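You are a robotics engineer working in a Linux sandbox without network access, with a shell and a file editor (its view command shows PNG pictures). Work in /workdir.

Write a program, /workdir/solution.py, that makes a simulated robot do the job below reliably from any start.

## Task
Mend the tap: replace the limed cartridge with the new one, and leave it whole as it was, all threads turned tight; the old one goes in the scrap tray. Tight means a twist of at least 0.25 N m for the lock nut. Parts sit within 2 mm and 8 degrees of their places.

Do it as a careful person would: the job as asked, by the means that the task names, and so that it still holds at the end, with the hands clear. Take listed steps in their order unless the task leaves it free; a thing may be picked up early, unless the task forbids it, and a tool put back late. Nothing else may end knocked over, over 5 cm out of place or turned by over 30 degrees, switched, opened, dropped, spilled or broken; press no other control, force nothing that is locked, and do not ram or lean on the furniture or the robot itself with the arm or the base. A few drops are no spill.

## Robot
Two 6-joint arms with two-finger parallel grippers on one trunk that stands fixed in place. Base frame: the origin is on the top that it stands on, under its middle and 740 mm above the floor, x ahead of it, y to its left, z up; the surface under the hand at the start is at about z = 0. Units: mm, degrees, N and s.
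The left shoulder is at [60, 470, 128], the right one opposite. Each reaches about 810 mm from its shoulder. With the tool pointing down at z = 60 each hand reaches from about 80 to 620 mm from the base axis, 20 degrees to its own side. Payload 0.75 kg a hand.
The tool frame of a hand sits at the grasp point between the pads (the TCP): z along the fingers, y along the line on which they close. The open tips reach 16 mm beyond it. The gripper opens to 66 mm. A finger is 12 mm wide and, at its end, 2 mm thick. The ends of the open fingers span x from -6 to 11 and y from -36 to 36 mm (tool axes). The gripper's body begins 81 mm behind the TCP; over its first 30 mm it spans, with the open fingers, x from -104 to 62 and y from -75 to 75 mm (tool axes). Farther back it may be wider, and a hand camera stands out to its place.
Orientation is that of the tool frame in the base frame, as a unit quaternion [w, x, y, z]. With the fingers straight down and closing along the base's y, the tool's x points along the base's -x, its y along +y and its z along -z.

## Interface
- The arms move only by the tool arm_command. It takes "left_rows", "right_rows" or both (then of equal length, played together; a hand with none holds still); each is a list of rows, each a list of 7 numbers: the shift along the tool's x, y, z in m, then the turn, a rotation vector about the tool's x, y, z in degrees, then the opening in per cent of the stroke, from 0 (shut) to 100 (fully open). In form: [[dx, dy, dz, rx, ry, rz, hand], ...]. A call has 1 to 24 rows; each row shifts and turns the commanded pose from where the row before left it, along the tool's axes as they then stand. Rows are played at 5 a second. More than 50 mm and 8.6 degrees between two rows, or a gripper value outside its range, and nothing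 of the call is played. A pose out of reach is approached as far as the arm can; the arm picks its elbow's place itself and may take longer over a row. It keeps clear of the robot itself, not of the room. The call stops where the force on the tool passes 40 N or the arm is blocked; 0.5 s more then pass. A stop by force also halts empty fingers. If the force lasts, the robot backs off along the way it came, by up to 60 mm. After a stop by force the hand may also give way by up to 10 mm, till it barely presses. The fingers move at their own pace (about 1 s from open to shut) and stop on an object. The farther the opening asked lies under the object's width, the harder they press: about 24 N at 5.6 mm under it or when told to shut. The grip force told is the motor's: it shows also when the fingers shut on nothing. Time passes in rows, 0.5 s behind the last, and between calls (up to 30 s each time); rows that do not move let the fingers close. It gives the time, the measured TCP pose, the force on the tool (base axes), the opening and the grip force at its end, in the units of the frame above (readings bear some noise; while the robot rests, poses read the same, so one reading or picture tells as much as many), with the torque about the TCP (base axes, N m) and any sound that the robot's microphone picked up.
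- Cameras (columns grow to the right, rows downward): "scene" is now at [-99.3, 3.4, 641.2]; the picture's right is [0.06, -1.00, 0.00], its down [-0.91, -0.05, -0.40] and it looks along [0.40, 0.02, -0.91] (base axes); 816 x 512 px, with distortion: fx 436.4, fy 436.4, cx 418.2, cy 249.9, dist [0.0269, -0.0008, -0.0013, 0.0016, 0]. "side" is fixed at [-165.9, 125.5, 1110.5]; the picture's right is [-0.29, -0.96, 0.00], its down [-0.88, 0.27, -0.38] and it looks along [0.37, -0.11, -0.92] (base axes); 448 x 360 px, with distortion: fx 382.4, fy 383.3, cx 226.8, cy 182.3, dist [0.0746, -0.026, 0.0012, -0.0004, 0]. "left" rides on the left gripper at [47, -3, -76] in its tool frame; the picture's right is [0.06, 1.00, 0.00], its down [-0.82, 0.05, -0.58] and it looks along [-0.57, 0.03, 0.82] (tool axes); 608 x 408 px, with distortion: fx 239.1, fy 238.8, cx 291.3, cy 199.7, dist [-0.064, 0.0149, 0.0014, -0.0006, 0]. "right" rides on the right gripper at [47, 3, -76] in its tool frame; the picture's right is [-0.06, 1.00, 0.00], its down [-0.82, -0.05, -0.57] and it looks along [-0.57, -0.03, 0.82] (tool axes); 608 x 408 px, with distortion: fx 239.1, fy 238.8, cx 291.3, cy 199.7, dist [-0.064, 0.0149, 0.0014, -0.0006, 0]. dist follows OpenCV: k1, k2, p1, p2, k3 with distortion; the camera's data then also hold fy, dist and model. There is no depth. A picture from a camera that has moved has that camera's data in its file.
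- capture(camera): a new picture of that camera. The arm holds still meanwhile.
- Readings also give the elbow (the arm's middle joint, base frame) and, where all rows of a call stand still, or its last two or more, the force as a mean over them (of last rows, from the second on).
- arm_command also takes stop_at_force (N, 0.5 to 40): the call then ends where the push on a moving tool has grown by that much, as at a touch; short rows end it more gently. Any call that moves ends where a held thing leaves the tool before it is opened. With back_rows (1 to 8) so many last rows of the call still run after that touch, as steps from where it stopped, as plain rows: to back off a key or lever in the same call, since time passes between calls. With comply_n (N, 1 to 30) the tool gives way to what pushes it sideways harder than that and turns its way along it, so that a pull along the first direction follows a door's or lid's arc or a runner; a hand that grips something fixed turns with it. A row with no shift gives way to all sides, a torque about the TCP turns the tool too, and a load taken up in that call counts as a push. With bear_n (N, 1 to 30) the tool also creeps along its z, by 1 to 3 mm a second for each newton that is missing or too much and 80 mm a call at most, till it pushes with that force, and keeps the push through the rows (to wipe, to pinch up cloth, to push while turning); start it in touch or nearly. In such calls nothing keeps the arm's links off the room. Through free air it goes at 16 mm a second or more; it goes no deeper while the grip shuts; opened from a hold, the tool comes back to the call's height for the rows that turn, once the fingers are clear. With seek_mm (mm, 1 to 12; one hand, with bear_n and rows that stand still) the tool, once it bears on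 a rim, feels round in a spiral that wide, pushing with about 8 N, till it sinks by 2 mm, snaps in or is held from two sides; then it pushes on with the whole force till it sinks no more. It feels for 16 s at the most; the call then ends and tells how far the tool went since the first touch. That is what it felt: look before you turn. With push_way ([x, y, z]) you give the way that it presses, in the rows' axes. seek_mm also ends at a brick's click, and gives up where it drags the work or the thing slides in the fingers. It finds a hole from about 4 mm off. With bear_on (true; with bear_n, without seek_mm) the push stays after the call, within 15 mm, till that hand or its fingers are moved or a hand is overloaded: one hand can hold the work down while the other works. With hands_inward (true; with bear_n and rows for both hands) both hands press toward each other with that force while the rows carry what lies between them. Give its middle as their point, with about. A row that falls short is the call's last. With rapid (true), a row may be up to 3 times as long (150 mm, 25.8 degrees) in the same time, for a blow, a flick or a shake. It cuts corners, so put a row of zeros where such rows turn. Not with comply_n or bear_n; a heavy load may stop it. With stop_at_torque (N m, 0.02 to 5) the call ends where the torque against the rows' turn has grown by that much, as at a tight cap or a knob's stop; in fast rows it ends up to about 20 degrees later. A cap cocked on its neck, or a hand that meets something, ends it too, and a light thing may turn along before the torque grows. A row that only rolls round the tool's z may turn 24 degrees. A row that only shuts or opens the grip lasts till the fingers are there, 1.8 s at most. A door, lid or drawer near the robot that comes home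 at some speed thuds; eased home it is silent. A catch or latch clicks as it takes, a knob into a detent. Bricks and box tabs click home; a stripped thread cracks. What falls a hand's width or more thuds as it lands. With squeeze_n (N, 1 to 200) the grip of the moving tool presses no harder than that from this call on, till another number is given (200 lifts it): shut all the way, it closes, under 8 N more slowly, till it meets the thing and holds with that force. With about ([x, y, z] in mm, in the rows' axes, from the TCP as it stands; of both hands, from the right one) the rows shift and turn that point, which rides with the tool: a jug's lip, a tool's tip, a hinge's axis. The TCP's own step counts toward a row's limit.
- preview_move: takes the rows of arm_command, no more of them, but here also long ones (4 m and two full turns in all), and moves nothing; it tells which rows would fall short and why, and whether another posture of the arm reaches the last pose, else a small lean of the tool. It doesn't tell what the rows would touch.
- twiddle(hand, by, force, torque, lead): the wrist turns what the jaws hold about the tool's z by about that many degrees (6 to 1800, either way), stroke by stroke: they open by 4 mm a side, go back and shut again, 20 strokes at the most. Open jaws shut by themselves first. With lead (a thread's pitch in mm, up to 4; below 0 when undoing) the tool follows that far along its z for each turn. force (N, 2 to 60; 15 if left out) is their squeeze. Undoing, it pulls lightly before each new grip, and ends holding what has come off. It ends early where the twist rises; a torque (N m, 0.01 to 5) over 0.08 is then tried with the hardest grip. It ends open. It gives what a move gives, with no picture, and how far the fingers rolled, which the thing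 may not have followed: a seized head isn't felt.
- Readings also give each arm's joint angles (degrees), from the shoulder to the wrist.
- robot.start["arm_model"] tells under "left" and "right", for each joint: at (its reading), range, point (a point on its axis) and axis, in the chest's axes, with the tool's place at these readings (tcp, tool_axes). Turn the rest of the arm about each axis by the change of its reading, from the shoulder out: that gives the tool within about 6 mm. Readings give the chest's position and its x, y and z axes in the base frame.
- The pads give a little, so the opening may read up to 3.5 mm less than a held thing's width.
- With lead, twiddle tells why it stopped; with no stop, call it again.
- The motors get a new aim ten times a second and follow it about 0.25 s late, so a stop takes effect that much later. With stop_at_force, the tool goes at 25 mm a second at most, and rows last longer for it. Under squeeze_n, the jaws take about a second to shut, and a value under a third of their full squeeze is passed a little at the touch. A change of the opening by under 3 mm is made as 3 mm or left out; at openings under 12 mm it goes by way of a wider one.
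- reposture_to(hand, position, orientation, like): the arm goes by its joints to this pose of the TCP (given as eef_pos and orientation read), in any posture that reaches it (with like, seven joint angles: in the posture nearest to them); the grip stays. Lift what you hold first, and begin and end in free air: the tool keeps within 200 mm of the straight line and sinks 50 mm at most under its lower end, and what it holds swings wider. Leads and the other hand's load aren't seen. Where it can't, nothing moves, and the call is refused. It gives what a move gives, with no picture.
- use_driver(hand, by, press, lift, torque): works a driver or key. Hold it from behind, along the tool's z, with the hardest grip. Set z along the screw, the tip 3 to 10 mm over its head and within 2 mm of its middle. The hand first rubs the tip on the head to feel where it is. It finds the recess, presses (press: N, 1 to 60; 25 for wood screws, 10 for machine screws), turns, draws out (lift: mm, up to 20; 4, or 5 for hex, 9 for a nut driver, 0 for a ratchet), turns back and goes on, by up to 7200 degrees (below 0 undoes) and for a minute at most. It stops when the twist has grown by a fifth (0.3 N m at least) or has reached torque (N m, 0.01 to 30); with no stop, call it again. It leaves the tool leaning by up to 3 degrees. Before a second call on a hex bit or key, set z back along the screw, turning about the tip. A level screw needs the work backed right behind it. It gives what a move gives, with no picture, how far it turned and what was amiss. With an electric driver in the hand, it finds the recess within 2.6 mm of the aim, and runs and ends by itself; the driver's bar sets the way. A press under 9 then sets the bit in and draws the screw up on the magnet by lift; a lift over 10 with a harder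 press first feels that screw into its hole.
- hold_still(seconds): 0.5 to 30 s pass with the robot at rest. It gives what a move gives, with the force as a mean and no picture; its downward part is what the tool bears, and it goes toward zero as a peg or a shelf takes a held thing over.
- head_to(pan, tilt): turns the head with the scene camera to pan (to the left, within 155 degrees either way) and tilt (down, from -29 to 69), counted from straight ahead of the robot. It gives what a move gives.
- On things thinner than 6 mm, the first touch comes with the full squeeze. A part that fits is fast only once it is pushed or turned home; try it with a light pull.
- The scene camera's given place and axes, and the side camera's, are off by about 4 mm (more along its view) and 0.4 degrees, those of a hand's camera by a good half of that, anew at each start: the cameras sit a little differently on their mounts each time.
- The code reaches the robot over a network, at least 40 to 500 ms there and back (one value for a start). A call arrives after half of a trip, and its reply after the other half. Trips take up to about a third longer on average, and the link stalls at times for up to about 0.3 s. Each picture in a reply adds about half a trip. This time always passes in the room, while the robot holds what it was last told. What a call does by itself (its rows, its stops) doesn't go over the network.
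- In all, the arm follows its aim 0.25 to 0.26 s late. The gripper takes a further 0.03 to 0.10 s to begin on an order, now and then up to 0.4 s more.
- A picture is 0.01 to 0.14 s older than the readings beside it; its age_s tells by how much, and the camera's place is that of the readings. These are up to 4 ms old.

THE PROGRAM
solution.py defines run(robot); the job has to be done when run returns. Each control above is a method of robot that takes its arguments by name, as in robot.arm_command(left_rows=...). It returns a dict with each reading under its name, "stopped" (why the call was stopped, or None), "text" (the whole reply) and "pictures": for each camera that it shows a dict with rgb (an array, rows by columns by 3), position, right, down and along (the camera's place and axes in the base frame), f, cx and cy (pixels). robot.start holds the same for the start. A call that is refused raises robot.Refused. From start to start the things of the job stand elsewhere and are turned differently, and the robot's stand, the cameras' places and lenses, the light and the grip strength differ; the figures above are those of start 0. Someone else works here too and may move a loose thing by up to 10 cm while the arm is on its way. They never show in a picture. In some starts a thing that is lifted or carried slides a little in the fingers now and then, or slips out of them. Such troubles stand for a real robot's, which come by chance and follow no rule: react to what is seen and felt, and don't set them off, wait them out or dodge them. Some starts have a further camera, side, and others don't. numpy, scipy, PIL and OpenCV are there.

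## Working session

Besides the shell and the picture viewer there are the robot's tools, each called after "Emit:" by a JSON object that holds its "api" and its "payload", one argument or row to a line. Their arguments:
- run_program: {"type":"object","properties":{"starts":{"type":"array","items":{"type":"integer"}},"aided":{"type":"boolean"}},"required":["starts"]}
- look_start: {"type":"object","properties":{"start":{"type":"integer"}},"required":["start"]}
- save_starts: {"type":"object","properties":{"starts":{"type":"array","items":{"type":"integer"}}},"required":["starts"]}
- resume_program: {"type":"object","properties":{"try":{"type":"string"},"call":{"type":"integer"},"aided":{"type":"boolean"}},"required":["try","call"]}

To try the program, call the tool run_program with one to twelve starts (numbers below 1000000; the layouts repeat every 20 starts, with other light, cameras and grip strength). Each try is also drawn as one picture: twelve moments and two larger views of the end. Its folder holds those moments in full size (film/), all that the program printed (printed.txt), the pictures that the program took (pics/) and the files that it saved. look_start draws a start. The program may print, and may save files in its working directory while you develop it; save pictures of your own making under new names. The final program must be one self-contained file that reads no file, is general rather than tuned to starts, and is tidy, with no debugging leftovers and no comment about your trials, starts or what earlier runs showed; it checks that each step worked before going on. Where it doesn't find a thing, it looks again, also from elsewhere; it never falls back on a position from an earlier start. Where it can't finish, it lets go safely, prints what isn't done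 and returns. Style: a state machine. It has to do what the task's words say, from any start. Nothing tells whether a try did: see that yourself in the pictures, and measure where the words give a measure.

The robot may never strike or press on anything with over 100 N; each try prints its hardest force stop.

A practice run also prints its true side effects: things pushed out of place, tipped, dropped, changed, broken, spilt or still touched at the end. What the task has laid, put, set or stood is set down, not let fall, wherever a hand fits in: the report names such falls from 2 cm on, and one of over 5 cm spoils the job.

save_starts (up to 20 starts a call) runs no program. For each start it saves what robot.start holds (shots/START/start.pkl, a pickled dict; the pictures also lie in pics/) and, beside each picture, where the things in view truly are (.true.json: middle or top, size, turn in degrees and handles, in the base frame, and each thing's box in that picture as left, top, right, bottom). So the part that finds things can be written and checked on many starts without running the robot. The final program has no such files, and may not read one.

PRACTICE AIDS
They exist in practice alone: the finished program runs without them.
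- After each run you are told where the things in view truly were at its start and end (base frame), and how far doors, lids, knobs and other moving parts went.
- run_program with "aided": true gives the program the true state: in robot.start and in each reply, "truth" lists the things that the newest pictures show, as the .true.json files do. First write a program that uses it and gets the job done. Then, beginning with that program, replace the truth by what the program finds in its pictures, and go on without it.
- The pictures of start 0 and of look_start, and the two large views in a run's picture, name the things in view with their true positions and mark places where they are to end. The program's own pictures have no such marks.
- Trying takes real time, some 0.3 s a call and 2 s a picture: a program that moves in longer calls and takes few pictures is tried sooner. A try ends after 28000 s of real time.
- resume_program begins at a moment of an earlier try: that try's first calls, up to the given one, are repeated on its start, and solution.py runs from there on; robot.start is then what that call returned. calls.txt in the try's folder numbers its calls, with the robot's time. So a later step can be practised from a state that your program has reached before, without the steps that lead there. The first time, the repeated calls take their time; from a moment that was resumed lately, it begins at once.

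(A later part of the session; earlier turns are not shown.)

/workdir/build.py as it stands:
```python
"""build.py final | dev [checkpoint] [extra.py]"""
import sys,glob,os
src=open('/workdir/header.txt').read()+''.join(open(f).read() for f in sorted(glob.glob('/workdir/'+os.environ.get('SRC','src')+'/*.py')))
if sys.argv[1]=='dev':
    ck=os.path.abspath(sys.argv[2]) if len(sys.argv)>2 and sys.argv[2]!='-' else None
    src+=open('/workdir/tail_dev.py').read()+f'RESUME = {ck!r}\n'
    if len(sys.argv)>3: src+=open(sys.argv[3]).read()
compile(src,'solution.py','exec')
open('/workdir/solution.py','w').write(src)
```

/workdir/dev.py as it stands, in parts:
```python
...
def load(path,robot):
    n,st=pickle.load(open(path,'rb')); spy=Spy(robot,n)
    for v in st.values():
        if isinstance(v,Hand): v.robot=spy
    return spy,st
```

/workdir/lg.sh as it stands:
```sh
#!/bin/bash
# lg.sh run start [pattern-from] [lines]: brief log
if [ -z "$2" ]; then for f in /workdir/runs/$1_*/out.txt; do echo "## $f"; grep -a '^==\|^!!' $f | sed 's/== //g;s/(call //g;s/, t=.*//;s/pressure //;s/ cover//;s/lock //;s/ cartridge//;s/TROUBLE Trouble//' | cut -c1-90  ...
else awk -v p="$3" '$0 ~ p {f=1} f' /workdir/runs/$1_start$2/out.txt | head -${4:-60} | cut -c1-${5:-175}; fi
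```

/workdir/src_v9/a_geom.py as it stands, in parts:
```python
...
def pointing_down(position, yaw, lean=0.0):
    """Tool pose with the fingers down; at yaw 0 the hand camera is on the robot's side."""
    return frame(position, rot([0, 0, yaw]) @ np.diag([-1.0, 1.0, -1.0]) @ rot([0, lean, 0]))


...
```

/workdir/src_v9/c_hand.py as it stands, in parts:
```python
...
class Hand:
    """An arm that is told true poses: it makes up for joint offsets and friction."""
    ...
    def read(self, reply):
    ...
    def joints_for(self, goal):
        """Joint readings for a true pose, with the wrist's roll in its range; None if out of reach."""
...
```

Emit:
{"api": "run_program", "payload": {
  "starts": [300,302,304,306,308,311,312,313,314,315,316,317],
  "aided": true
}}

```text
start 300: the program ran to its end; ended at 822 s after 487 calls; force stops 0; side effects: none; picture: runs/060_start300/film.png
truly, at the start (base frame, mm): cartridge middle [274.0, 257.0, 40.0], turned 58.0 degrees; dome cover middle [238.0, 170.0, 95.0], turned -90.0 degrees; tap lever middle [204.0, 170.0, 132.0], turned -90.0 degrees; scrap tray top [226.0, -127.0, 4.0], turned -107.0 degrees; toilet roll middle [418.0, -450.0, 49.0], turned -11.0 degrees; leaflet middle [485.0, 219.0, 133.0], turned -103.0 degrees
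truly, at the end (base frame, mm): cartridge middle [238.0, 170.0, 93.0], turned -93.0 degrees; dome cover middle [238.0, 170.0, 95.0], turned -92.0 degrees; tap lever middle [204.0, 170.0, 133.0], turned -89.0 degrees; limed cartridge middle [232.0, -120.0, 44.0], turned -92.0 degrees; scrap tray top [226.0, -127.0, 4.0], turned -107.0 degrees; toilet roll middle [418.0, -450.0, 49.0], turned -11.0 degrees; leaflet middle [485.0, 219.0, 133.0], turned -103.0 degrees
The lever is on the table.
The dome cover is on the table.
The lock nut is on the table.
The pressure ring is on the table.
The limed cartridge is in the tray.
The new cartridge is on the tap.
The pressure ring is on the tap.
The lock nut is on the tap.
Setback: the dome cover is no longer where it was.
The dome cover is on the tap.
The lever is on the tap.
The tap is mended.

start 302: the program ran to its end; ended at 899 s after 542 calls; force stops 0; side effects: none; picture: runs/060_start302/film.png
truly, at the start (base frame, mm): cartridge middle [270.0, 116.0, 40.0], turned -53.0 degrees; dome cover middle [388.0, 70.0, 95.0], turned -90.0 degrees; tap lever middle [354.0, 70.0, 132.0], turned -90.0 degrees; scrap tray top [255.0, -80.0, 4.0], turned -121.0 degrees; scrap tray middle [255.0, -80.0, 15.0], turned -121.0 degrees; leaflet middle [635.0, 14.0, 133.0], turned -91.0 degrees
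truly, at the end (base frame, mm): cartridge middle [388.0, 70.0, 93.0], turned -88.0 degrees; dome cover middle [387.0, 70.0, 95.0], turned -91.0 degrees; tap lever middle [354.0, 69.0, 132.0], turned -88.0 degrees; limed cartridge middle [258.0, -81.0, 44.0], turned -90.0 degrees; scrap tray top [255.0, -80.0, 4.0], turned -121.0 degrees; toilet roll middle [568.0, -550.0, 49.0], turned -11.0 degrees
The lever is on the table.
The dome cover is on the table.
The lock nut is on the table.
The pressure ring is on the table.
The limed cartridge is in the tray.
Setback: the new cartridge has to be taken anew.
The new cartridge is on the tap.
Setback: the pressure ring is no longer where it was.
The pressure ring is on the tap.
The lock nut is on the tap.
The dome cover is on the tap.
The lever is on the tap.
The tap is mended.

start 304: the program ran to its end; ended at 957 s after 506 calls; force stops 0; side effects: none; picture: runs/060_start304/film.png
truly, at the start (base frame, mm): cartridge middle [414.0, 127.0, 40.0], turned 58.0 degrees; dome cover middle [338.0, 20.0, 95.0], turned -90.0 degrees; tap lever middle [304.0, 20.0, 132.0], turned -90.0 degrees; scrap tray top [236.0, -158.0, 4.0], turned -121.0 degrees; scrap tray middle [236.0, -158.0, 15.0], turned -121.0 degrees; leaflet middle [606.0, 2.0, 133.0], turned -101.0 degrees
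truly, at the end (base frame, mm): cartridge middle [338.0, 20.0, 93.0], turned -93.0 degrees; dome cover middle [338.0, 20.0, 95.0], turned -90.0 degrees; tap lever middle [304.0, 20.0, 133.0], turned -90.0 degrees; limed cartridge middle [243.0, -160.0, 44.0], turned -87.0 degrees; scrap tray top [236.0, -158.0, 4.0], turned -121.0 degrees; toilet roll middle [518.0, -600.0, 49.0], turned -11.0 degrees; scrap tray middle [236.0, -158.0, 15.0], turned -121.0 degrees; airer arm middle [598.0, -320.0, 6.0], turned 6.0 degrees
The lever is on the table.
The dome cover is on the table.
The lock nut is on the table.
The pressure ring is on the table.
The limed cartridge is in the tray.
The new cartridge is on the tap.
The pressure ring is on the tap.
Setback: the lock nut is no longer where it was.
The lock nut is on the tap.
The dome cover is on the tap.
The lever is on the tap.
The tap is mended.

start 306: the program ran to its end; ended at 810 s after 463 calls; force stops 0; side effects: none; picture: runs/060_start306/film.png
truly, at the start (base frame, mm): cartridge middle [94.0, 196.0, 40.0], turned -95.0 degrees; dome cover middle [188.0, 70.0, 95.0], turned -90.0 degrees; tap lever middle [154.0, 70.0, 132.0], turned -90.0 degrees; scrap tray top [91.0, -208.0, 4.0], turned -79.0 degrees; toilet roll middle [368.0, -550.0, 49.0], turned -11.0 degrees; leaflet middle [424.0, -1.0, 133.0], turned -81.0 degrees; airer arm middle [448.0, -270.0, 6.0], turned 6.0 degrees
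truly, at the end (base frame, mm): cartridge middle [188.0, 70.0, 93.0], turned -91.0 degrees; dome cover middle [187.0, 70.0, 95.0], turned -95.0 degrees; tap lever middle [154.0, 70.0, 132.0], turned -91.0 degrees; limed cartridge middle [99.0, -205.0, 44.0], turned -97.0 degrees; scrap tray top [91.0, -208.0, 4.0], turned -79.0 degrees; toilet roll middle [368.0, -550.0, 49.0], turned -11.0 degrees; airer arm middle [448.0, -270.0, 6.0], turned 6.0 degrees; scrap tray middle [91.0, -208.0, 15.0], turned -79.0 degrees
The lever is on the table.
Setback: the dome cover slipped.
The dome cover is on the table.
The lock nut is on the table.
The pressure ring is on the table.
The limed cartridge is in the tray.
The new cartridge is on the tap.
The pressure ring is on the tap.
The lock nut is on the tap.
The dome cover is on the tap.
The lever is on the tap.
The tap is mended.

start 308: the program ran to its end; ended at 816 s after 465 calls; force stops 0; side effects: none; picture: runs/060_start308/film.png
truly, at the start (base frame, mm): cartridge middle [293.0, 163.0, 40.0], turned 29.0 degrees; dome cover middle [188.0, 70.0, 95.0], turned -90.0 degrees; tap lever middle [154.0, 70.0, 132.0], turned -90.0 degrees; scrap tray top [21.0, -180.0, 4.0], turned -129.0 degrees; toilet roll middle [368.0, -550.0, 49.0], turned -11.0 degrees; leaflet middle [443.0, 102.0, 133.0], turned -90.0 degrees; airer arm middle [448.0, -270.0, 6.0], turned 6.0 degrees
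truly, at the end (base frame, mm): cartridge middle [188.0, 70.0, 93.0], turned -91.0 degrees; dome cover middle [187.0, 70.0, 95.0], turned -90.0 degrees; tap lever middle [154.0, 70.0, 132.0], turned -91.0 degrees; limed cartridge middle [13.0, -166.0, 44.0], turned -84.0 degrees; scrap tray top [21.0, -180.0, 4.0], turned -129.0 degrees; toilet roll middle [368.0, -550.0, 49.0], turned -11.0 degrees; airer arm middle [448.0, -270.0, 6.0], turned 6.0 degrees; leaflet middle [443.0, 102.0, 133.0], turned -90.0 degrees
The lever is on the table.
The dome cover is on the table.
The lock nut is on the table.
The pressure ring is on the table.
The limed cartridge is in the tray.
The new cartridge is on the tap.
The pressure ring is on the tap.
The lock nut is on the tap.
The dome cover is on the tap.
The lever is on the tap.
The tap is mended.

start 311: the program ran to its end; ended at 838 s after 472 calls; force stops 0; side effects: none; picture: runs/060_start311/film.png
truly, at the start (base frame, mm): cartridge middle [344.0, 105.0, 40.0], turned -157.0 degrees; dome cover middle [338.0, 20.0, 95.0], turned -90.0 degrees; tap lever middle [304.0, 20.0, 132.0], turned -90.0 degrees; scrap tray top [277.0, -183.0, 4.0], turned -122.0 degrees; scrap tray middle [277.0, -183.0, 15.0], turned -122.0 degrees; leaflet middle [545.0, 4.0, 133.0], turned -72.0 degrees; airer arm middle [598.0, -320.0, 6.0], turned 6.0 degrees
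truly, at the end (base frame, mm): cartridge middle [338.0, 20.0, 93.0], turned -90.0 degrees; dome cover middle [338.0, 20.0, 95.0], turned -90.0 degrees; tap lever middle [304.0, 20.0, 132.0], turned -90.0 degrees; limed cartridge middle [275.0, -180.0, 44.0], turned -89.0 degrees; scrap tray top [277.0, -183.0, 4.0], turned -122.0 degrees; toilet roll middle [518.0, -600.0, 49.0], turned -11.0 degrees; scrap tray middle [277.0, -183.0, 15.0], turned -122.0 degrees; airer arm middle [598.0, -320.0, 6.0], turned 6.0 degrees
The lever is on the table.
The dome cover is on the table.
The lock nut is on the table.
The pressure ring is on the table.
The limed cartridge is in the tray.
The new cartridge is on the tap.
The pressure ring is on the tap.
The lock nut is on the tap.
The dome cover is on the tap.
The lever is on the tap.
The tap is mended.

start 312: the program ran to its end; ended at 804 s after 477 calls; force stops 0; side effects: none; picture: runs/060_start312/film.png
truly, at the start (base frame, mm): cartridge middle [82.0, 215.0, 40.0], turned 89.0 degrees; dome cover middle [238.0, 120.0, 95.0], turned -90.0 degrees; tap lever middle [204.0, 120.0, 132.0], turned -90.0 degrees; scrap tray top [168.0, -110.0, 4.0], turned -97.0 degrees; toilet roll middle [418.0, -500.0, 49.0], turned -11.0 degrees; leaflet middle [507.0, 131.0, 133.0], turned -102.0 degrees; airer arm middle [498.0, -220.0, 6.0], turned 6.0 degrees
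truly, at the end (base frame, mm): cartridge middle [238.0, 120.0, 93.0], turned -94.0 degrees; dome cover middle [237.0, 120.0, 95.0], turned -91.0 degrees; tap lever middle [204.0, 121.0, 132.0], turned -92.0 degrees; limed cartridge middle [169.0, -120.0, 44.0], turned -94.0 degrees; scrap tray top [168.0, -110.0, 4.0], turned -97.0 degrees; toilet roll middle [418.0, -500.0, 49.0], turned -11.0 degrees; airer arm middle [498.0, -220.0, 6.0], turned 6.0 degrees; leaflet middle [507.0, 131.0, 133.0], turned -102.0 degrees
The lever is on the table.
The dome cover is on the table.
The lock nut is on the table.
The pressure ring is on the table.
The limed cartridge is in the tray.
The new cartridge is on the tap.
The pressure ring is on the tap.
The lock nut is on the tap.
The dome cover is on the tap.
The lever is on the tap.
The tap is mended.

start 313: the program ran to its end; ended at 706 s after 425 calls; force stops 0; side effects: none; picture: runs/060_start313/film.png
truly, at the start (base frame, mm): cartridge middle [221.0, 274.0, 40.0], turned -34.0 degrees; dome cover middle [338.0, 120.0, 95.0], turned -90.0 degrees; tap lever middle [304.0, 120.0, 132.0], turned -90.0 degrees; scrap tray top [172.0, -59.0, 4.0], turned -84.0 degrees; toilet roll middle [518.0, -500.0, 49.0], turned -11.0 degrees; leaflet middle [551.0, 73.0, 133.0], turned -93.0 degrees
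truly, at the end (base frame, mm): cartridge middle [338.0, 120.0, 93.0], turned -93.0 degrees; dome cover middle [338.0, 120.0, 95.0], turned -90.0 degrees; tap lever middle [304.0, 121.0, 132.0], turned -93.0 degrees; limed cartridge middle [176.0, -59.0, 44.0], turned -90.0 degrees; scrap tray top [172.0, -59.0, 4.0], turned -84.0 degrees; toilet roll middle [518.0, -500.0, 49.0], turned -11.0 degrees
The lever is on the table.
The dome cover is on the table.
The lock nut is on the table.
The pressure ring is on the table.
The limed cartridge is in the tray.
The new cartridge is on the tap.
The pressure ring is on the tap.
The lock nut is on the tap.
The dome cover is on the tap.
The lever is on the tap.
The tap is mended.

start 314: the program ran to its end; ended at 716 s after 416 calls; force stops 0; side effects: none; picture: runs/060_start314/film.png
truly, at the start (base frame, mm): cartridge middle [400.0, 49.0, 40.0], turned -55.0 degrees; dome cover middle [338.0, 170.0, 95.0], turned -90.0 degrees; tap lever middle [304.0, 170.0, 132.0], turned -90.0 degrees; scrap tray top [207.0, -9.0, 4.0], turned -116.0 degrees; toilet roll middle [518.0, -450.0, 49.0], turned -11.0 degrees; leaflet middle [589.0, 233.0, 133.0], turned -97.0 degrees; scrap tray middle [207.0, -9.0, 15.0], turned -116.0 degrees
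truly, at the end (base frame, mm): cartridge middle [338.0, 170.0, 93.0], turned -91.0 degrees; dome cover middle [338.0, 170.0, 95.0], turned -90.0 degrees; tap lever middle [304.0, 170.0, 132.0], turned -90.0 degrees; limed cartridge middle [206.0, -10.0, 44.0], turned -89.0 degrees; scrap tray top [207.0, -9.0, 4.0], turned -116.0 degrees; toilet roll middle [518.0, -450.0, 49.0], turned -11.0 degrees; leaflet middle [589.0, 233.0, 133.0], turned -97.0 degrees
The lever is on the table.
The dome cover is on the table.
The lock nut is on the table.
The pressure ring is on the table.
The limed cartridge is in the tray.
The new cartridge is on the tap.
The pressure ring is on the tap.
The lock nut is on the tap.
The dome cover is on the tap.
The lever is on the tap.
The tap is mended.

start 315: the program ran to its end; ended at 1032 s after 501 calls; force stops 0; side effects: none; picture: runs/060_start315/film.png
truly, at the start (base frame, mm): cartridge middle [189.0, 105.0, 40.0], turned 149.0 degrees; dome cover middle [238.0, 20.0, 95.0], turned -90.0 degrees; tap lever middle [204.0, 20.0, 132.0], turned -90.0 degrees; scrap tray top [206.0, -158.0, 4.0], turned -127.0 degrees; leaflet middle [477.0, 121.0, 133.0], turned -104.0 degrees; scrap tray middle [206.0, -158.0, 15.0], turned -127.0 degrees; airer arm middle [498.0, -320.0, 6.0], turned 6.0 degrees
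truly, at the end (base frame, mm): cartridge middle [238.0, 20.0, 93.0], turned -92.0 degrees; dome cover middle [237.0, 20.0, 95.0], turned -90.0 degrees; tap lever middle [204.0, 22.0, 132.0], turned -92.0 degrees; limed cartridge middle [209.0, -160.0, 44.0], turned -89.0 degrees; scrap tray top [206.0, -158.0, 4.0], turned -127.0 degrees; toilet roll middle [418.0, -600.0, 49.0], turned -11.0 degrees; airer arm middle [498.0, -320.0, 6.0], turned 6.0 degrees; scrap tray middle [206.0, -158.0, 15.0], turned -127.0 degrees; leaflet middle [477.0, 121.0, 133.0], turned -104.0 degrees
The lever is on the table.
The dome cover is on the table.
The lock nut is on the table.
Setback: the cartridge came up with the ring.
The pressure ring is on the table.
The limed cartridge is in the tray.
The new cartridge is on the tap.
The pressure ring is on the tap.
The lock nut is on the tap.
The dome cover is on the tap.
The lever is on the tap.
The tap is mended.

start 316: the program ran to its end; ended at 837 s after 480 calls; force stops 0; side effects: none; picture: runs/060_start316/film.png
truly, at the start (base frame, mm): cartridge middle [303.0, 162.0, 40.0], turned 114.0 degrees; dome cover middle [288.0, 20.0, 95.0], turned -90.0 degrees; tap lever middle [254.0, 20.0, 132.0], turned -90.0 degrees; scrap tray top [208.0, -261.0, 4.0], turned -78.0 degrees; scrap tray middle [208.0, -261.0, 15.0], turned -78.0 degrees; leaflet middle [520.0, -36.0, 133.0], turned -111.0 degrees
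truly, at the end (base frame, mm): cartridge middle [288.0, 20.0, 93.0], turned -91.0 degrees; dome cover middle [288.0, 21.0, 95.0], turned -91.0 degrees; tap lever middle [254.0, 20.0, 132.0], turned -91.0 degrees; limed cartridge middle [209.0, -260.0, 44.0], turned -94.0 degrees; scrap tray top [208.0, -261.0, 4.0], turned -78.0 degrees; toilet roll middle [468.0, -600.0, 49.0], turned -11.0 degrees; scrap tray middle [208.0, -261.0, 15.0], turned -78.0 degrees; airer arm middle [548.0, -320.0, 6.0], turned 6.0 degrees
Setback: the lever slipped.
The lever is on the table.
The dome cover is on the table.
The lock nut is on the table.
The pressure ring is on the table.
The limed cartridge is in the tray.
The new cartridge is on the tap.
The pressure ring is on the tap.
The lock nut is on the tap.
The dome cover is on the tap.
The lever is on the tap.
The tap is mended.

start 317: the program ran to its end; ended at 763 s after 420 calls; force stops 0; side effects: none; picture: runs/060_start317/film.png
truly, at the start (base frame, mm): cartridge middle [207.0, 380.0, 40.0], turned -162.0 degrees; dome cover middle [288.0, 170.0, 95.0], turned -90.0 degrees; tap lever middle [254.0, 170.0, 132.0], turned -90.0 degrees; scrap tray top [194.0, -15.0, 4.0], turned -96.0 degrees; toilet roll middle [468.0, -450.0, 49.0], turned -11.0 degrees; leaflet middle [500.0, 221.0, 133.0], turned -93.0 degrees
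truly, at the end (base frame, mm): cartridge middle [288.0, 170.0, 93.0], turned -92.0 degrees; dome cover middle [287.0, 170.0, 95.0], turned -90.0 degrees; tap lever middle [254.0, 171.0, 132.0], turned -92.0 degrees; limed cartridge middle [198.0, -16.0, 44.0], turned -90.0 degrees; scrap tray top [194.0, -15.0, 4.0], turned -96.0 degrees; toilet roll middle [468.0, -450.0, 49.0], turned -11.0 degrees; leaflet middle [500.0, 221.0, 133.0], turned -93.0 degrees
The lever is on the table.
The dome cover is on the table.
The lock nut is on the table.
The pressure ring is on the table.
The limed cartridge is in the tray.
The new cartridge is on the tap.
The pressure ring is on the tap.
The lock nut is on the tap.
The dome cover is on the tap.
The lever is on the tap.
The tap is mended.
```

```bash
cd /workdir && cat > t61.py <<'E'
import pickle,json,glob,types
exec(open('header.txt').read()+''.join(open(f).read() for f in sorted(glob.glob('src/*.py'))))
class R: pass
taps=[]
for s in range(20):
    t={x['name']:x for f in glob.glob(f'shots/{s}/pics/*scene*.true.json') for x in (lambda j: j if isinstance(j,list) else j.get('things',j))(json.load(open(f)))}
    d=t['dome cover']['centre']; c=t.get('cartridge',{}).get('centre'); tr=t.get('scrap tray',{})
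    taps.append((s,d[:2],None if c is None else (np.array(c)-d)[:2].round().tolist(), (np.array(tr.get('centre',tr.get('top')))-d)[:2].round().tolist()))
for t in taps: print(t)
r=R(); r.start=pickle.load(open('shots/0/start.pkl','rb'))
h=Hand(r,'left')
for x in (138,188,288,388,438):
    row=[]
    for y in (-30,20,70,120,170,220,270):
        zs=[z for z in range(90,260,5) if h.joints_for(pointing_down([x,y,z],180)) is not None]
        q=h.joints_for(pointing_down([x,y,120],180))
        row.append(f"{max(zs) if zs else None}/{None if q is None else round(q[5])}")
    print(x,row)
E
python3 t61.py
```

```text
(0, [238.0, 170.0], [36.0, 87.0], [-12.0, -297.0])
(1, [238.0, 120.0], [38.0, 135.0], [9.0, -225.0])
(2, [388.0, 70.0], [-118.0, 46.0], [-133.0, -150.0])
(3, [338.0, 120.0], [-139.0, 35.0], [-89.0, -267.0])
(4, [338.0, 20.0], [76.0, 107.0], [-102.0, -178.0])
(5, [238.0, 170.0], [-93.0, 48.0], [-87.0, -280.0])
(6, [188.0, 70.0], [-94.0, 126.0], [-97.0, -278.0])
(7, [288.0, 120.0], [-93.0, 152.0], [-69.0, -217.0])
(8, [188.0, 70.0], [105.0, 93.0], [-167.0, -250.0])
(9, [238.0, 170.0], [102.0, -54.0], [-7.0, -189.0])
(10, [338.0, 170.0], [-98.0, -27.0], [-171.0, -243.0])
(11, [338.0, 20.0], [6.0, 85.0], [-61.0, -203.0])
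(12, [238.0, 120.0], [-156.0, 95.0], [-70.0, -230.0])
(13, [338.0, 120.0], [-117.0, 154.0], [-166.0, -179.0])
(14, [338.0, 170.0], [62.0, -121.0], [-131.0, -179.0])
(15, [238.0, 20.0], [-49.0, 85.0], [-32.0, -178.0])
(16, [288.0, 20.0], [15.0, 142.0], [-80.0, -281.0])
(17, [288.0, 170.0], [-81.0, 210.0], [-94.0, -185.0])
(18, [288.0, 220.0], [24.0, 139.0], [-4.0, -313.0])
(19, [288.0, 20.0], [-72.0, 89.0], [-114.0, -224.0])
138 ['255/-99', '255/-100', '255/-101', '255/-103', '255/-105', '255/-107', '255/-111']
188 ['245/-104', '255/-106', '255/-108', '255/-110', '255/-113', '255/-117', '255/-123']
288 ['180/-115', '255/-117', '255/-120', '255/-123', '255/-127', '255/-132', '255/-139']
388 ['None/None', '165/-126', '240/-129', '255/-133', '255/-138', '255/-143', '255/-149']
438 ['None/None', 'None/None', '180/-133', '245/-137', '255/-142', '255/-147', '255/-152']
```

```bash
cd /workdir && cp -r src src_v10 && python3 build.py dev - x_any.py
```

```text
(no output)
```

Emit:
{"api": "run_program", "payload": {
  "starts": [402,404,406,408,409,411,412,415,418,419],
  "aided": true
}}

```text
start 402: the program ran to its end; ended at 1914 s after 1014 calls; force stops 0; side effects: none; picture: runs/061_start402/film.png
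truly, at the start (base frame, mm): cartridge middle [270.0, 116.0, 40.0], turned -53.0 degrees; dome cover middle [388.0, 70.0, 95.0], turned -90.0 degrees; tap lever middle [354.0, 70.0, 132.0], turned -90.0 degrees; scrap tray top [255.0, -80.0, 4.0], turned -121.0 degrees; scrap tray middle [255.0, -80.0, 15.0], turned -121.0 degrees; toilet roll middle [568.0, -550.0, 49.0], turned -11.0 degrees; leaflet middle [635.0, 14.0, 133.0], turned -91.0 degrees
truly, at the end (base frame, mm): cartridge middle [388.0, 70.0, 93.0], turned -93.0 degrees; dome cover middle [388.0, 70.0, 95.0], turned -90.0 degrees; tap lever middle [354.0, 71.0, 133.0], turned -91.0 degrees; limed cartridge middle [264.0, -78.0, 44.0], turned -90.0 degrees; scrap tray top [255.0, -80.0, 4.0], turned -121.0 degrees; toilet roll middle [568.0, -550.0, 49.0], turned -11.0 degrees
Setback: dropped ('lever', 'table') at [ 32. 170. 181.].
The lever is on the table.
The dome cover is on the table.
The lock nut is on the table.
The pressure ring is on the table.
Setback: dropped ('limed cartridge', 'tray') at [ -3.   1. 184.].
The limed cartridge is in the tray.
Setback: dropped ('new cartridge', 'tap') at [ -1.   1. 185.].
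Setback: the new cartridge is not to be found.
Setback: the new cartridge is not to be found.
Setback: the new cartridge has yet to be stood up.
Setback: the new cartridge has to be taken anew.
Setback: the new cartridge slipped.
Setback: the new cartridge slipped.
Setback: the new cartridge has to be taken anew.
The new cartridge is on the tap.
The pressure ring is on the tap.
The lock nut is on the tap.
The dome cover is on the tap.
Setback: the lever has yet to be stood up.
The lever is on the tap.
The tap is mended.

start 404: the program ran to its end; ended at 853 s after 507 calls; force stops 0; side effects: none; picture: runs/061_start404/film.png
truly, at the start (base frame, mm): cartridge middle [414.0, 127.0, 40.0], turned 58.0 degrees; dome cover middle [338.0, 20.0, 95.0], turned -90.0 degrees; tap lever middle [304.0, 20.0, 132.0], turned -90.0 degrees; scrap tray top [236.0, -158.0, 4.0], turned -121.0 degrees; scrap tray middle [236.0, -158.0, 15.0], turned -121.0 degrees; leaflet middle [606.0, 2.0, 133.0], turned -101.0 degrees
truly, at the end (base frame, mm): cartridge middle [338.0, 20.0, 93.0], turned -92.0 degrees; dome cover middle [337.0, 20.0, 95.0], turned -90.0 degrees; tap lever middle [304.0, 21.0, 132.0], turned -92.0 degrees; limed cartridge middle [249.0, -158.0, 44.0], turned -88.0 degrees; scrap tray top [236.0, -158.0, 4.0], turned -121.0 degrees; toilet roll middle [518.0, -600.0, 49.0], turned -11.0 degrees; scrap tray middle [236.0, -158.0, 15.0], turned -121.0 degrees; airer arm middle [598.0, -320.0, 6.0], turned 6.0 degrees
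Setback: dropped ('lever', 'table') at [-63. 146. 137.].
The lever is on the table.
Setback: dropped ('dome cover', 'table') at [-135.  122.   89.].
The dome cover is on the table.
The lock nut is on the table.
The pressure ring is on the table.
Setback: dropped ('limed cartridge', 'tray') at [ -4.   2. 147.].
The limed cartridge is in the tray.
The new cartridge is on the tap.
The pressure ring is on the tap.
The lock nut is on the tap.
The dome cover is on the tap.
The lever is on the tap.
The tap is mended.

start 406: the program ran to its end; ended at 1064 s after 538 calls; force stops 0; side effects: none; picture: runs/061_start406/film.png
truly, at the start (base frame, mm): cartridge middle [94.0, 196.0, 40.0], turned -95.0 degrees; dome cover middle [188.0, 70.0, 95.0], turned -90.0 degrees; tap lever middle [154.0, 70.0, 132.0], turned -90.0 degrees; scrap tray top [91.0, -208.0, 4.0], turned -79.0 degrees; leaflet middle [424.0, -1.0, 133.0], turned -81.0 degrees; scrap tray middle [91.0, -208.0, 15.0], turned -79.0 degrees; airer arm middle [448.0, -270.0, 6.0], turned 6.0 degrees
truly, at the end (base frame, mm): cartridge middle [94.0, 196.0, 40.0], turned -95.0 degrees; pressure ring middle [213.0, -64.0, 5.0], turned -101.0 degrees; dome cover middle [187.0, 189.0, 19.0], turned -90.0 degrees; tap lever middle [215.0, 261.0, 17.0], turned -90.0 degrees; lock nut middle [306.0, 346.0, 15.0], turned -35.0 degrees; limed cartridge middle [193.0, -162.0, 18.0], turned 1.0 degrees; scrap tray top [107.0, -201.0, 4.0], turned -89.0 degrees; toilet roll middle [368.0, -550.0, 49.0], turned -11.0 degrees; airer arm middle [448.0, -270.0, 6.0], turned 6.0 degrees; scrap tray middle [107.0, -201.0, 15.0], turned -89.0 degrees
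The lever is on the table.
The dome cover is on the table.
The lock nut is on the table.
Setback: dropped ('pressure ring', 'table') at [  21. -133.   86.].
The pressure ring is on the table.
Setback: dropped ('limed cartridge', 'tray') at [-20. -49. 186.].
Setback: a place is out of reach.
Setback: the fingers missed the limed cartridge.
Setback: the fingers missed the limed cartridge.
Setback: the fingers missed the limed cartridge.
Setback: the fingers missed the limed cartridge.
Setback: the fingers missed the limed cartridge.
Setback: the fingers missed the limed cartridge.
Setback: the fingers missed the limed cartridge.
Not done: limed cartridge to the tray, new cartridge to the tap, pressure ring to the tap, lock nut to the tap, dome cover to the tap, lever to the tap.

start 408: the program ran to its end; ended at 1497 s after 669 calls; force stops 0; side effects: none; picture: runs/061_start408/film.png
truly, at the start (base frame, mm): cartridge middle [293.0, 163.0, 40.0], turned 29.0 degrees; dome cover middle [188.0, 70.0, 95.0], turned -90.0 degrees; tap lever middle [154.0, 70.0, 132.0], turned -90.0 degrees; scrap tray top [21.0, -180.0, 4.0], turned -129.0 degrees; leaflet middle [443.0, 102.0, 133.0], turned -90.0 degrees; airer arm middle [448.0, -270.0, 6.0], turned 6.0 degrees; scrap tray middle [21.0, -180.0, 15.0], turned -129.0 degrees
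truly, at the end (base frame, mm): cartridge middle [293.0, 163.0, 40.0], turned 29.0 degrees; dome cover middle [184.0, 85.0, 118.0], turned -95.0 degrees; tap lever middle [163.0, 349.0, 17.0], turned -177.0 degrees; lock nut middle [188.0, 70.0, 93.0], turned -90.0 degrees; scrap tray top [21.0, -180.0, 4.0], turned -129.0 degrees; toilet roll middle [368.0, -550.0, 49.0], turned -11.0 degrees; airer arm middle [448.0, -270.0, 6.0], turned 6.0 degrees; leaflet middle [443.0, 102.0, 133.0], turned -90.0 degrees
Setback: dropped ('lever', 'table') at [-36. 144. 187.].
The lever is on the table.
Setback: dropped ('dome cover', 'table') at [-18.  72. 184.].
Setback: the dome cover is not to be found.
Setback: the dome cover is not to be found.
Setback: the dome cover is not to be found.
Setback: the dome cover is not to be found.
Setback: the dome cover is not to be found.
Setback: the dome cover is not to be found.
Setback: the dome cover is not to be found.
Setback: the dome cover is not to be found.
Not done: dome cover to the table, lock nut to the table, pressure ring to the table, limed cartridge to the tray, new cartridge to the tap, pressure ring to the tap, lock nut to the tap, dome cover to the tap, lever to the tap.

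start 409: the program ran to its end; ended at 1048 s after 610 calls; force stops 0; side effects: none; picture: runs/061_start409/film.png
truly, at the start (base frame, mm): cartridge middle [340.0, 116.0, 40.0], turned 75.0 degrees; dome cover middle [238.0, 170.0, 95.0], turned -90.0 degrees; tap lever middle [204.0, 170.0, 132.0], turned -90.0 degrees; scrap tray top [231.0, -19.0, 4.0], turned -109.0 degrees; toilet roll middle [418.0, -450.0, 49.0], turned -11.0 degrees; leaflet middle [529.0, 116.0, 133.0], turned -87.0 degrees
truly, at the end (base frame, mm): cartridge middle [238.0, 170.0, 93.0], turned -91.0 degrees; dome cover middle [238.0, 169.0, 95.0], turned -90.0 degrees; tap lever middle [204.0, 170.0, 132.0], turned -91.0 degrees; limed cartridge middle [234.0, -19.0, 44.0], turned -89.0 degrees; scrap tray top [231.0, -19.0, 4.0], turned -109.0 degrees; toilet roll middle [418.0, -450.0, 49.0], turned -11.0 degrees
The lever is on the table.
Setback: dropped ('dome cover', 'table') at [ -2.   1. 168.].
The dome cover is on the table.
The lock nut is on the table.
The pressure ring is on the table.
The limed cartridge is in the tray.
The new cartridge is on the tap.
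The pressure ring is on the tap.
Setback: dropped ('lock nut', 'tap') at [118. 121.  76.].
The lock nut is on the tap.
The dome cover is on the tap.
Setback: dropped ('lever', 'tap') at [ -1.   1. 182.].
Setback: the lever has yet to be stood up.
The lever is on the tap.
The tap is mended.

start 411: the program ran to its end; ended at 1106 s after 564 calls; force stops 0; side effects: none; picture: runs/061_start411/film.png
truly, at the start (base frame, mm): cartridge middle [344.0, 105.0, 40.0], turned -157.0 degrees; dome cover middle [338.0, 20.0, 95.0], turned -90.0 degrees; tap lever middle [304.0, 20.0, 132.0], turned -90.0 degrees; scrap tray top [277.0, -183.0, 4.0], turned -122.0 degrees; scrap tray middle [277.0, -183.0, 15.0], turned -122.0 degrees; leaflet middle [545.0, 4.0, 133.0], turned -72.0 degrees
truly, at the end (base frame, mm): cartridge middle [338.0, 20.0, 93.0], turned -93.0 degrees; dome cover middle [338.0, 20.0, 95.0], turned -89.0 degrees; tap lever middle [304.0, 21.0, 132.0], turned -93.0 degrees; limed cartridge middle [273.0, -176.0, 44.0], turned -91.0 degrees; scrap tray top [277.0, -183.0, 4.0], turned -122.0 degrees; toilet roll middle [518.0, -600.0, 49.0], turned -11.0 degrees; scrap tray middle [277.0, -183.0, 15.0], turned -122.0 degrees; airer arm middle [598.0, -320.0, 6.0], turned 6.0 degrees
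The lever is on the table.
Setback: dropped ('dome cover', 'table') at [ -1.  -0. 132.].
The dome cover is on the table.
The lock nut is on the table.
Setback: dropped ('pressure ring', 'table') at [-193.  194.  181.].
The pressure ring is on the table.
The limed cartridge is in the tray.
The new cartridge is on the tap.
Setback: the pressure ring does not go on.
The pressure ring is on the tap.
The lock nut is on the tap.
The dome cover is on the tap.
Setback: dropped ('lever', 'tap') at [-145.  121.  101.].
The lever is on the tap.
The tap is mended.

start 412: the program ran to its end; ended at 1310 s after 715 calls; force stops 0; side effects: none; picture: runs/061_start412/film.png
truly, at the start (base frame, mm): cartridge middle [82.0, 215.0, 40.0], turned 89.0 degrees; dome cover middle [238.0, 120.0, 95.0], turned -90.0 degrees; tap lever middle [204.0, 120.0, 132.0], turned -90.0 degrees; scrap tray top [168.0, -110.0, 4.0], turned -97.0 degrees; toilet roll middle [418.0, -500.0, 49.0], turned -11.0 degrees; leaflet middle [507.0, 131.0, 133.0], turned -102.0 degrees; airer arm middle [498.0, -220.0, 6.0], turned 6.0 degrees
truly, at the end (base frame, mm): cartridge middle [238.0, 120.0, 93.0], turned -94.0 degrees; dome cover middle [238.0, 120.0, 95.0], turned -90.0 degrees; tap lever middle [204.0, 120.0, 133.0], turned -91.0 degrees; limed cartridge middle [165.0, -114.0, 44.0], turned -87.0 degrees; scrap tray top [168.0, -111.0, 4.0], turned -96.0 degrees; toilet roll middle [418.0, -500.0, 49.0], turned -11.0 degrees; airer arm middle [498.0, -220.0, 6.0], turned 6.0 degrees; leaflet middle [507.0, 131.0, 133.0], turned -102.0 degrees
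Setback: the lever slipped.
The lever is on the table.
Setback: the dome cover slipped.
The dome cover is on the table.
The lock nut is on the table.
The pressure ring is on the table.
Setback: dropped ('limed cartridge', 'tray') at [ -14. -108.   73.].
The limed cartridge is in the tray.
The new cartridge is on the tap.
The pressure ring is on the tap.
The lock nut is on the tap.
Setback: dropped ('dome cover', 'tap') at [ 22. 170.  76.].
The dome cover is on the tap.
Setback: the lever has yet to be stood up.
Setback: the lever slipped.
Setback: the lever has yet to be stood up.
The lever is on the tap.
The tap is mended.

start 415: the program ran to its end; ended at 1305 s after 731 calls; force stops 0; side effects: none; picture: runs/061_start415/film.png
truly, at the start (base frame, mm): cartridge middle [189.0, 105.0, 40.0], turned 149.0 degrees; dome cover middle [238.0, 20.0, 95.0], turned -90.0 degrees; tap lever middle [204.0, 20.0, 132.0], turned -90.0 degrees; scrap tray top [206.0, -158.0, 4.0], turned -127.0 degrees; leaflet middle [477.0, 121.0, 133.0], turned -104.0 degrees; scrap tray middle [206.0, -158.0, 15.0], turned -127.0 degrees; airer arm middle [498.0, -320.0, 6.0], turned 6.0 degrees
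truly, at the end (base frame, mm): cartridge middle [238.0, 20.0, 93.0], turned -90.0 degrees; dome cover middle [238.0, 20.0, 95.0], turned -13.0 degrees; tap lever middle [203.0, 20.0, 132.0], turned -90.0 degrees; limed cartridge middle [210.0, -161.0, 44.0], turned -90.0 degrees; scrap tray top [206.0, -158.0, 4.0], turned -127.0 degrees; toilet roll middle [418.0, -600.0, 49.0], turned -11.0 degrees; airer arm middle [498.0, -320.0, 6.0], turned 6.0 degrees; scrap tray middle [206.0, -158.0, 15.0], turned -127.0 degrees; leaflet middle [477.0, 121.0, 133.0], turned -104.0 degrees
The lever is on the table.
Setback: dropped ('dome cover', 'table') at [ -2.  -0. 134.].
The dome cover is on the table.
The lock nut is on the table.
The pressure ring is on the table.
The limed cartridge is in the tray.
The new cartridge is on the tap.
Setback: dropped ('pressure ring', 'tap') at [-134.  171.  101.].
The pressure ring is on the tap.
Setback: dropped ('lock nut', 'tap') at [ 92. 267. 171.].
Setback: the lock nut has yet to be stood up.
The lock nut is on the tap.
Setback: the dome cover is no longer where it was.
Setback: the dome cover has to be taken anew.
The dome cover is on the tap.
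The lever is on the tap.
The tap is mended.

start 418: the program ran to its end; ended at 1637 s after 780 calls; force stops 0; side effects: none; picture: runs/061_start418/film.png
truly, at the start (base frame, mm): cartridge middle [312.0, 359.0, 40.0], turned -54.0 degrees; dome cover middle [288.0, 220.0, 95.0], turned -90.0 degrees; tap lever middle [254.0, 220.0, 132.0], turned -90.0 degrees; scrap tray top [284.0, -93.0, 4.0], turned -127.0 degrees; toilet roll middle [468.0, -400.0, 49.0], turned -11.0 degrees; leaflet middle [545.0, 284.0, 133.0], turned -75.0 degrees
truly, at the end (base frame, mm): cartridge middle [288.0, 220.0, 93.0], turned -91.0 degrees; dome cover middle [287.0, 220.0, 95.0], turned -85.0 degrees; tap lever middle [254.0, 220.0, 132.0], turned -91.0 degrees; limed cartridge middle [274.0, -93.0, 44.0], turned -88.0 degrees; scrap tray top [284.0, -93.0, 4.0], turned -127.0 degrees; toilet roll middle [468.0, -400.0, 49.0], turned -11.0 degrees; leaflet middle [545.0, 284.0, 133.0], turned -75.0 degrees
Setback: dropped ('lever', 'table') at [ -85. -145.  125.].
The lever is on the table.
Setback: dropped ('dome cover', 'table') at [-122. -120.   53.].
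The dome cover is on the table.
The lock nut is on the table.
The pressure ring is on the table.
Setback: the fingers missed the limed cartridge.
The limed cartridge is in the tray.
Setback: dropped ('new cartridge', 'tap') at [  0.   0. 181.].
Setback: the new cartridge has yet to be stood up.
The new cartridge is on the tap.
Setback: the pressure ring is no longer where it was.
The pressure ring is on the tap.
The lock nut is on the tap.
The dome cover is on the tap.
Setback: the lever has yet to be stood up.
Setback: the lever has yet to be stood up.
The lever is on the tap.
The tap is mended.

start 419: the program ran to its end; ended at 870 s after 485 calls; force stops 0; side effects: none; picture: runs/061_start419/film.png
truly, at the start (base frame, mm): cartridge middle [216.0, 109.0, 40.0], turned -117.0 degrees; dome cover middle [288.0, 20.0, 95.0], turned -90.0 degrees; tap lever middle [254.0, 20.0, 132.0], turned -90.0 degrees; scrap tray top [174.0, -204.0, 4.0], turned -102.0 degrees; scrap tray middle [174.0, -204.0, 15.0], turned -102.0 degrees; leaflet middle [571.0, 116.0, 133.0], turned -86.0 degrees; airer arm middle [548.0, -320.0, 6.0], turned 6.0 degrees
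truly, at the end (base frame, mm): cartridge middle [157.0, 170.0, 17.0], turned -180.0 degrees; pressure ring middle [336.0, 284.0, 5.0], turned -90.0 degrees; dome cover middle [284.0, 132.0, 19.0], turned -78.0 degrees; tap lever middle [354.0, 190.0, 17.0], turned -91.0 degrees; lock nut middle [240.0, 260.0, 15.0], turned -37.0 degrees; limed cartridge middle [177.0, -213.0, 44.0], turned -89.0 degrees; scrap tray top [174.0, -203.0, 4.0], turned -102.0 degrees; toilet roll middle [468.0, -600.0, 49.0], turned -11.0 degrees; airer arm middle [548.0, -320.0, 6.0], turned 6.0 degrees; scrap tray middle [174.0, -203.0, 15.0], turned -102.0 degrees
The lever is on the table.
Setback: dropped ('dome cover', 'table') at [-38. 146. 186.].
The dome cover is on the table.
The lock nut is on the table.
The pressure ring is on the table.
The limed cartridge is in the tray.
Setback: dropped ('new cartridge', 'tap') at [ -4.   0. 172.].
Setback: something is in the way to the new cartridge.
Setback: the new cartridge has yet to be stood up.
Setback: something is in the way to the new cartridge.
Setback: something is in the way to the new cartridge.
Setback: something is in the way to the new cartridge.
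Setback: something is in the way to the new cartridge.
Setback: something is in the way to the new cartridge.
Setback: something is in the way to the new cartridge.
Not done: new cartridge to the tap, pressure ring to the tap, lock nut to the tap, dome cover to the tap, lever to the tap.
```

```bash
cd /workdir; ./lg.sh 061 406 'DROP limed' 110 150 | sed 's/  */ /g;s/{.*//' | cut -c1-125
```

```text
!! DROP limed cartridge [-20.4 -48.8 185.6][0. 0.] y-107.6
!! TROUBLE Slip dropped ('limed cartridge', 'tray') at [-20. -49. 186.]
== after_slip limed cartridge (call 175, t=313)
 [176] l1 opening=0 [-20.9 -49.1 185.7][-0.1 -0.] y-107.6 F=[ 0 0 -1] Mz=0.0 w=0.0 
 [177] l1 opening=28.6 [-20.6 -49.1 185.8][-0.1 -0.1] y-107.6 F=[-1 2 -1] Mz=0.01 w=29.0 
 [178] l2 [-20.5 -49.3 195.8][-0.1 -0.1] y-107.6 F=[-1 4 -4] Mz=-0.04 w=29.0 
== search_table limed cartridge (call 178, t=317)
 [179] l1 opening=66 [-20.5 -49.6 196.3][-0. -0.2] y-107.6 F=[-1 3 -2] Mz=-0.04 w=66.0 
 [180] l22 [-112.2 -257.9 181.4][1.2 -28.2] y114.6 F=[ 0 11 -3] Mz=0.08 w=66.0 
 [182] LOOK limed cartridge=[ -25.8 -235.2 18. ]/11.0/t90
 find_tray [-100.4 -279.7 0.][0. 0.] y-78.0
 something_in False 
 [183] l1 opening=66 [-112.4 -258.1 181.5][1.2 -28.3] y114.5 F=[ 0 10 -3] Mz=0.07 w=66.0 
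 [184] l22 [-8.1 -10.1 176.3][-0.4 -0.3] y-106.9 F=[ 1 -7 1] Mz=-0.08 w=66.0 
 [186] LOOK limed cartridge=[ -25.8 -235.2 18. ]/11.0/t90
 sight_cartridge limed cartridge: None 
 sight_fallen limed cartridge: None 
 identify None
 [187] l1 opening=66 [-8.2 -9.6 176.4][-0.4 -0.2] y-106.8 F=[ 1 -4 1] Mz=-0.04 w=66.0 
 [188] l14 [-52.6 -22.3 180.][-0.2 0.5] y-36.9 F=[-1 6 -2] Mz=-0.06 w=66.0 
 [190] LOOK
 sight_cartridge limed cartridge: None 
 sight_fallen limed cartridge: None 
 identify None
 [191] l17 [116.7 402.3 283.4][-1.3 -1.4] y-45.0 F=[-4 -1 -4] Mz=0.09 w=66.0 
 new_things [[-14, -213], [32, 221], [96, 305], [6, -113], [-24, 157], [-34, 91]]
 [193] l1 opening=66 [117.1 402.2 283.8][-1.2 -1.4] y-45.0 F=[-3 -1 -4] Mz=0.06 w=66.0 
 [194] l21 [-0.1 -174.2 171.7][3.3 -10.] y-106.8 F=[-3 12 -4] Mz=0.04 w=66.0 
 [196] LOOK limed cartridge=[ -25.8 -235.2 18. ]/11.0/t90
 sight_cartridge limed cartridge: None 
 sight_fallen limed cartridge: None 
 identify None
 [197] l1 opening=66 [-0.4 -174.6 172.][3.3 -10.] y-106.8 F=[-3 10 -3] Mz=-0.01 w=66.0 
 [198] l2 [-0. -176.5 176.7][3.3 -10.] y-107.2 F=[-2 8 -2] Mz=0.06 w=66.0 
 [199] l14 [-46.3 -188.5 180.3][2. -11.4] y-37.5 F=[-2 5 -2] Mz=-0.08 w=66.0 
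 [201] LOOK limed cartridge=[ -25.8 -235.2 18. ]/11.0/t90
 sight_cartridge limed cartridge: None 
 sight_fallen limed cartridge: None 
 identify None
 [202] l1 opening=66 [-46.6 -188.9 180.4][2. -11.5] y-37.6 F=[-1 4 0] Mz=-0.08 w=66.0 
 [203] l20 [42.8 259.6 176.8][-0.6 -1.5] y-107.1 F=[ 3 -3 1] Mz=0.1 w=66.0 
 [205] LOOK limed cartridge=[ -25.8 -235.2 18. ]/11.0/t90
 sight_cartridge limed cartridge: None 
 sight_fallen limed cartridge: None 
 identify None
 [206] l1 opening=66 [42.5 260.1 176.4][-0.6 -1.4] y-107.1 F=[ 2 -3 1] Mz=0.02 w=66.0 
 [207] l15 [-1.1 248.7 180.6][-0.1 0.] y-37.1 F=[ 4 -2 2] Mz=-0.05 w=66.0 
 [209] LOOK limed cartridge=[ -25.8 -235.2 18. ]/11.0/t90
 sight_cartridge limed cartridge: None 
 sight_fallen limed cartridge: None 
 identify None
 [210] l1 opening=66 [-1.4 249.1 180.2][-0.1 0.1] y-37.1 F=[ 3 -1 1] Mz=-0.06 w=66.0 
 [211] l19 [105.1 344.4 179.][-1.1 0.1] y-106.9 F=[-4 0 -2] Mz=0.01 w=66.0 
 [213] LOOK limed cartridge=[ -25.8 -235.2 18. ]/11.0/t90
 sight_cartridge limed cartridge: None 
 sight_fallen limed cartridge: None 
 identify None
 [214] l1 opening=66 [105.7 344.5 179.7][-1. 0.1] y-106.9 F=[-2 -1 -2] Mz=0.06 w=66.0 
 [215] l14 [64.9 329.5 183.8][0.8 -0.3] y-36.9 F=[2 0 2] Mz=-0.08 w=66.0 
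 [217] LOOK limed cartridge=[ -25.8 -235.2 18. ]/11.0/t90
 sight_cartridge limed cartridge: None 
 sight_fallen limed cartridge: None 
 identify None
 [218] l1 opening=66 [64.3 329.3 183.3][0.7 -0.3] y-37.0 F=[3 0 0] Mz=-0.06 w=66.0 
 [219] l15 [17. -73.7 173.4][0. 1.3] y-107.2 F=[-2 8 -3] Mz=0.08 w=66.0 
 [221] LOOK limed cartridge=[ -25.8 -235.2 18. ]/11.0/t90
 sight_cartridge limed cartridge: [-27.3 -211.2 -1.2][6.6 -7.] y43.9 
 sight_fallen limed cartridge: None 
 identify tipped 0/0 [-27.3 -211.2 -1.2][6.6 -7.] y43.9
 [222] l1 opening=66 [17.1 -74.2 173.7][0. 1.2] y-107.3 F=[-2 6 -2] Mz=0.06 w=66.0 
 [223] l2 [17.7 -74.5 178.9][0. 1.5] y-107.2 F=[-4 8 -3] Mz=0.05 w=66.0 
 [224] l24 [-3.1 -203.3 179.5][3.7 -17.] y23.8 F=[ 2 -4 2] Mz=-0.06 w=66.0 
 [226] LOOK limed cartridge=[ -25.8 -235.2 18. ]/11.0/t90
 sight_cartridge limed cartridge: None 
 sight_fallen limed cartridge: [-26.9 -216.7 1.7][0.1 -0.9] y99.2 
 identify tipped 90/0 [-26.8 -217.2 1.7][0. 0.] y99.2
 [227] l1 opening=66 [-3.4 -203.3 178.9][3.7 -16.9] y23.8 F=[ 1 -3 1] Mz=-0.09 w=66.0 
 [228] l24 [9. -211.3 179.2][4.4 -19.5] y-116.4 F=[ 0 -5 1] Mz=0.06 w=66.0 
 [229] l11 [14. -214.9 169.4][4.7 -19.7] y-177.5 F=[-1 0 -2] Mz=0.07 w=66.0 
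 [231] LOOK limed cartridge=[ -25.8 -235.2 18. ]/11.0/t90
 sight_cartridge limed cartridge: None 
 sight_fallen limed cartridge: None 
 identify None
 [232] l1 opening=66 [14.3 -215. 170.8][4.8 -19.9] y-177.5 F=[-1 -1 -2] Mz=0.03 w=66.0 
 [233] l3 [14.4 -215.2 177.1][5.1 -21.3] y-177.9 F=[-1 4 -4] Mz=0.06 w=66.0 
 [234] l24 [-14.8 -238.8 176.9][4.9 -25.3] y-40.9 F=[ 0 4 -2] Mz=-0.05 w=66.0 
 [235] l20 [-40.3 -255.8 189.1][4.1 -28.8] y75.8 F=[ 0 8 -1] Mz=-0.02 w=66.0 
 [237] LOOK limed cartridge=[ -25.8 -235.2 18. ]/11.0/t90
 sight_cartridge limed cartridge: None 
 sight_fallen limed cartridge: [-27.3 -217.7 2.3][-0. 0.2] y99.7 
 identify tipped 90/0 [-27.4 -217.6 2.3][0. 0.] y99.7
== fetch limed cartridge (call 237, t=445)
 [238] l1 opening=66 [-40.6 -256.2 189.4][4.1 -28.9] y75.8 F=[0 6 0] Mz=0.01 w=66.0 
 [239] l13 [0.3 -213.1 175.3][4.2 -20.8] y9.6 F=[ 4 -14 4] Mz=0.09 w=66.0 
 [241] LOOK limed cartridge=[ -25.8 -235.2 18. ]/11.0/t90
 sight_fallen limed cartridge: None 
 [242] l16 [-29.1 -216.7 188.6][3.5 -19.8] y-80.4 F=[1 0 1] Mz=0.06 w=66.0 
!! TROUBLE Trouble a place is out of reach
== recover limed cartridge (call 242, t=458)
 [243] l1 opening=80 [-29.2 -216.8 188.3][3.5 -19.8] y-80.4 F=[0 0 2] Mz=0.03 w=66.0 
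== search_table limed cartridge (call 243, t=459)
 [244] l1 opening=66 [-29.3 -216.9 187.9][3.5 -19.7] y-80.4 F=[0 0 0] Mz=0.04 w=66.0 
 [246] LOOK limed cartridge=[ -25.8 -235.2 18. ]/11.0/t90
 find_tray [-100.4 -285.7 0.][0. 0.] y-78.0
 something_in False 
 [247] l1 opening=66 [-29.8 -216.9 186.2][3.5 -19.5] y-80.4 F=[0 0 1] Mz=0.04 w=66.0 
 [248] l3 [-32.1 -178.8 172.6][1.7 -9.1] y-80.2 F=[ 1 -11 3] Mz=0.07 w=66.0 
 [250] LOOK limed cartridge=[ -25.8 -235.2 18. ]/11.0/t90
 sight_cartridge limed cartridge: None 
 sight_fallen limed cartridge: [-27. -218. 0.5][0. -0.2] y98.4 
```

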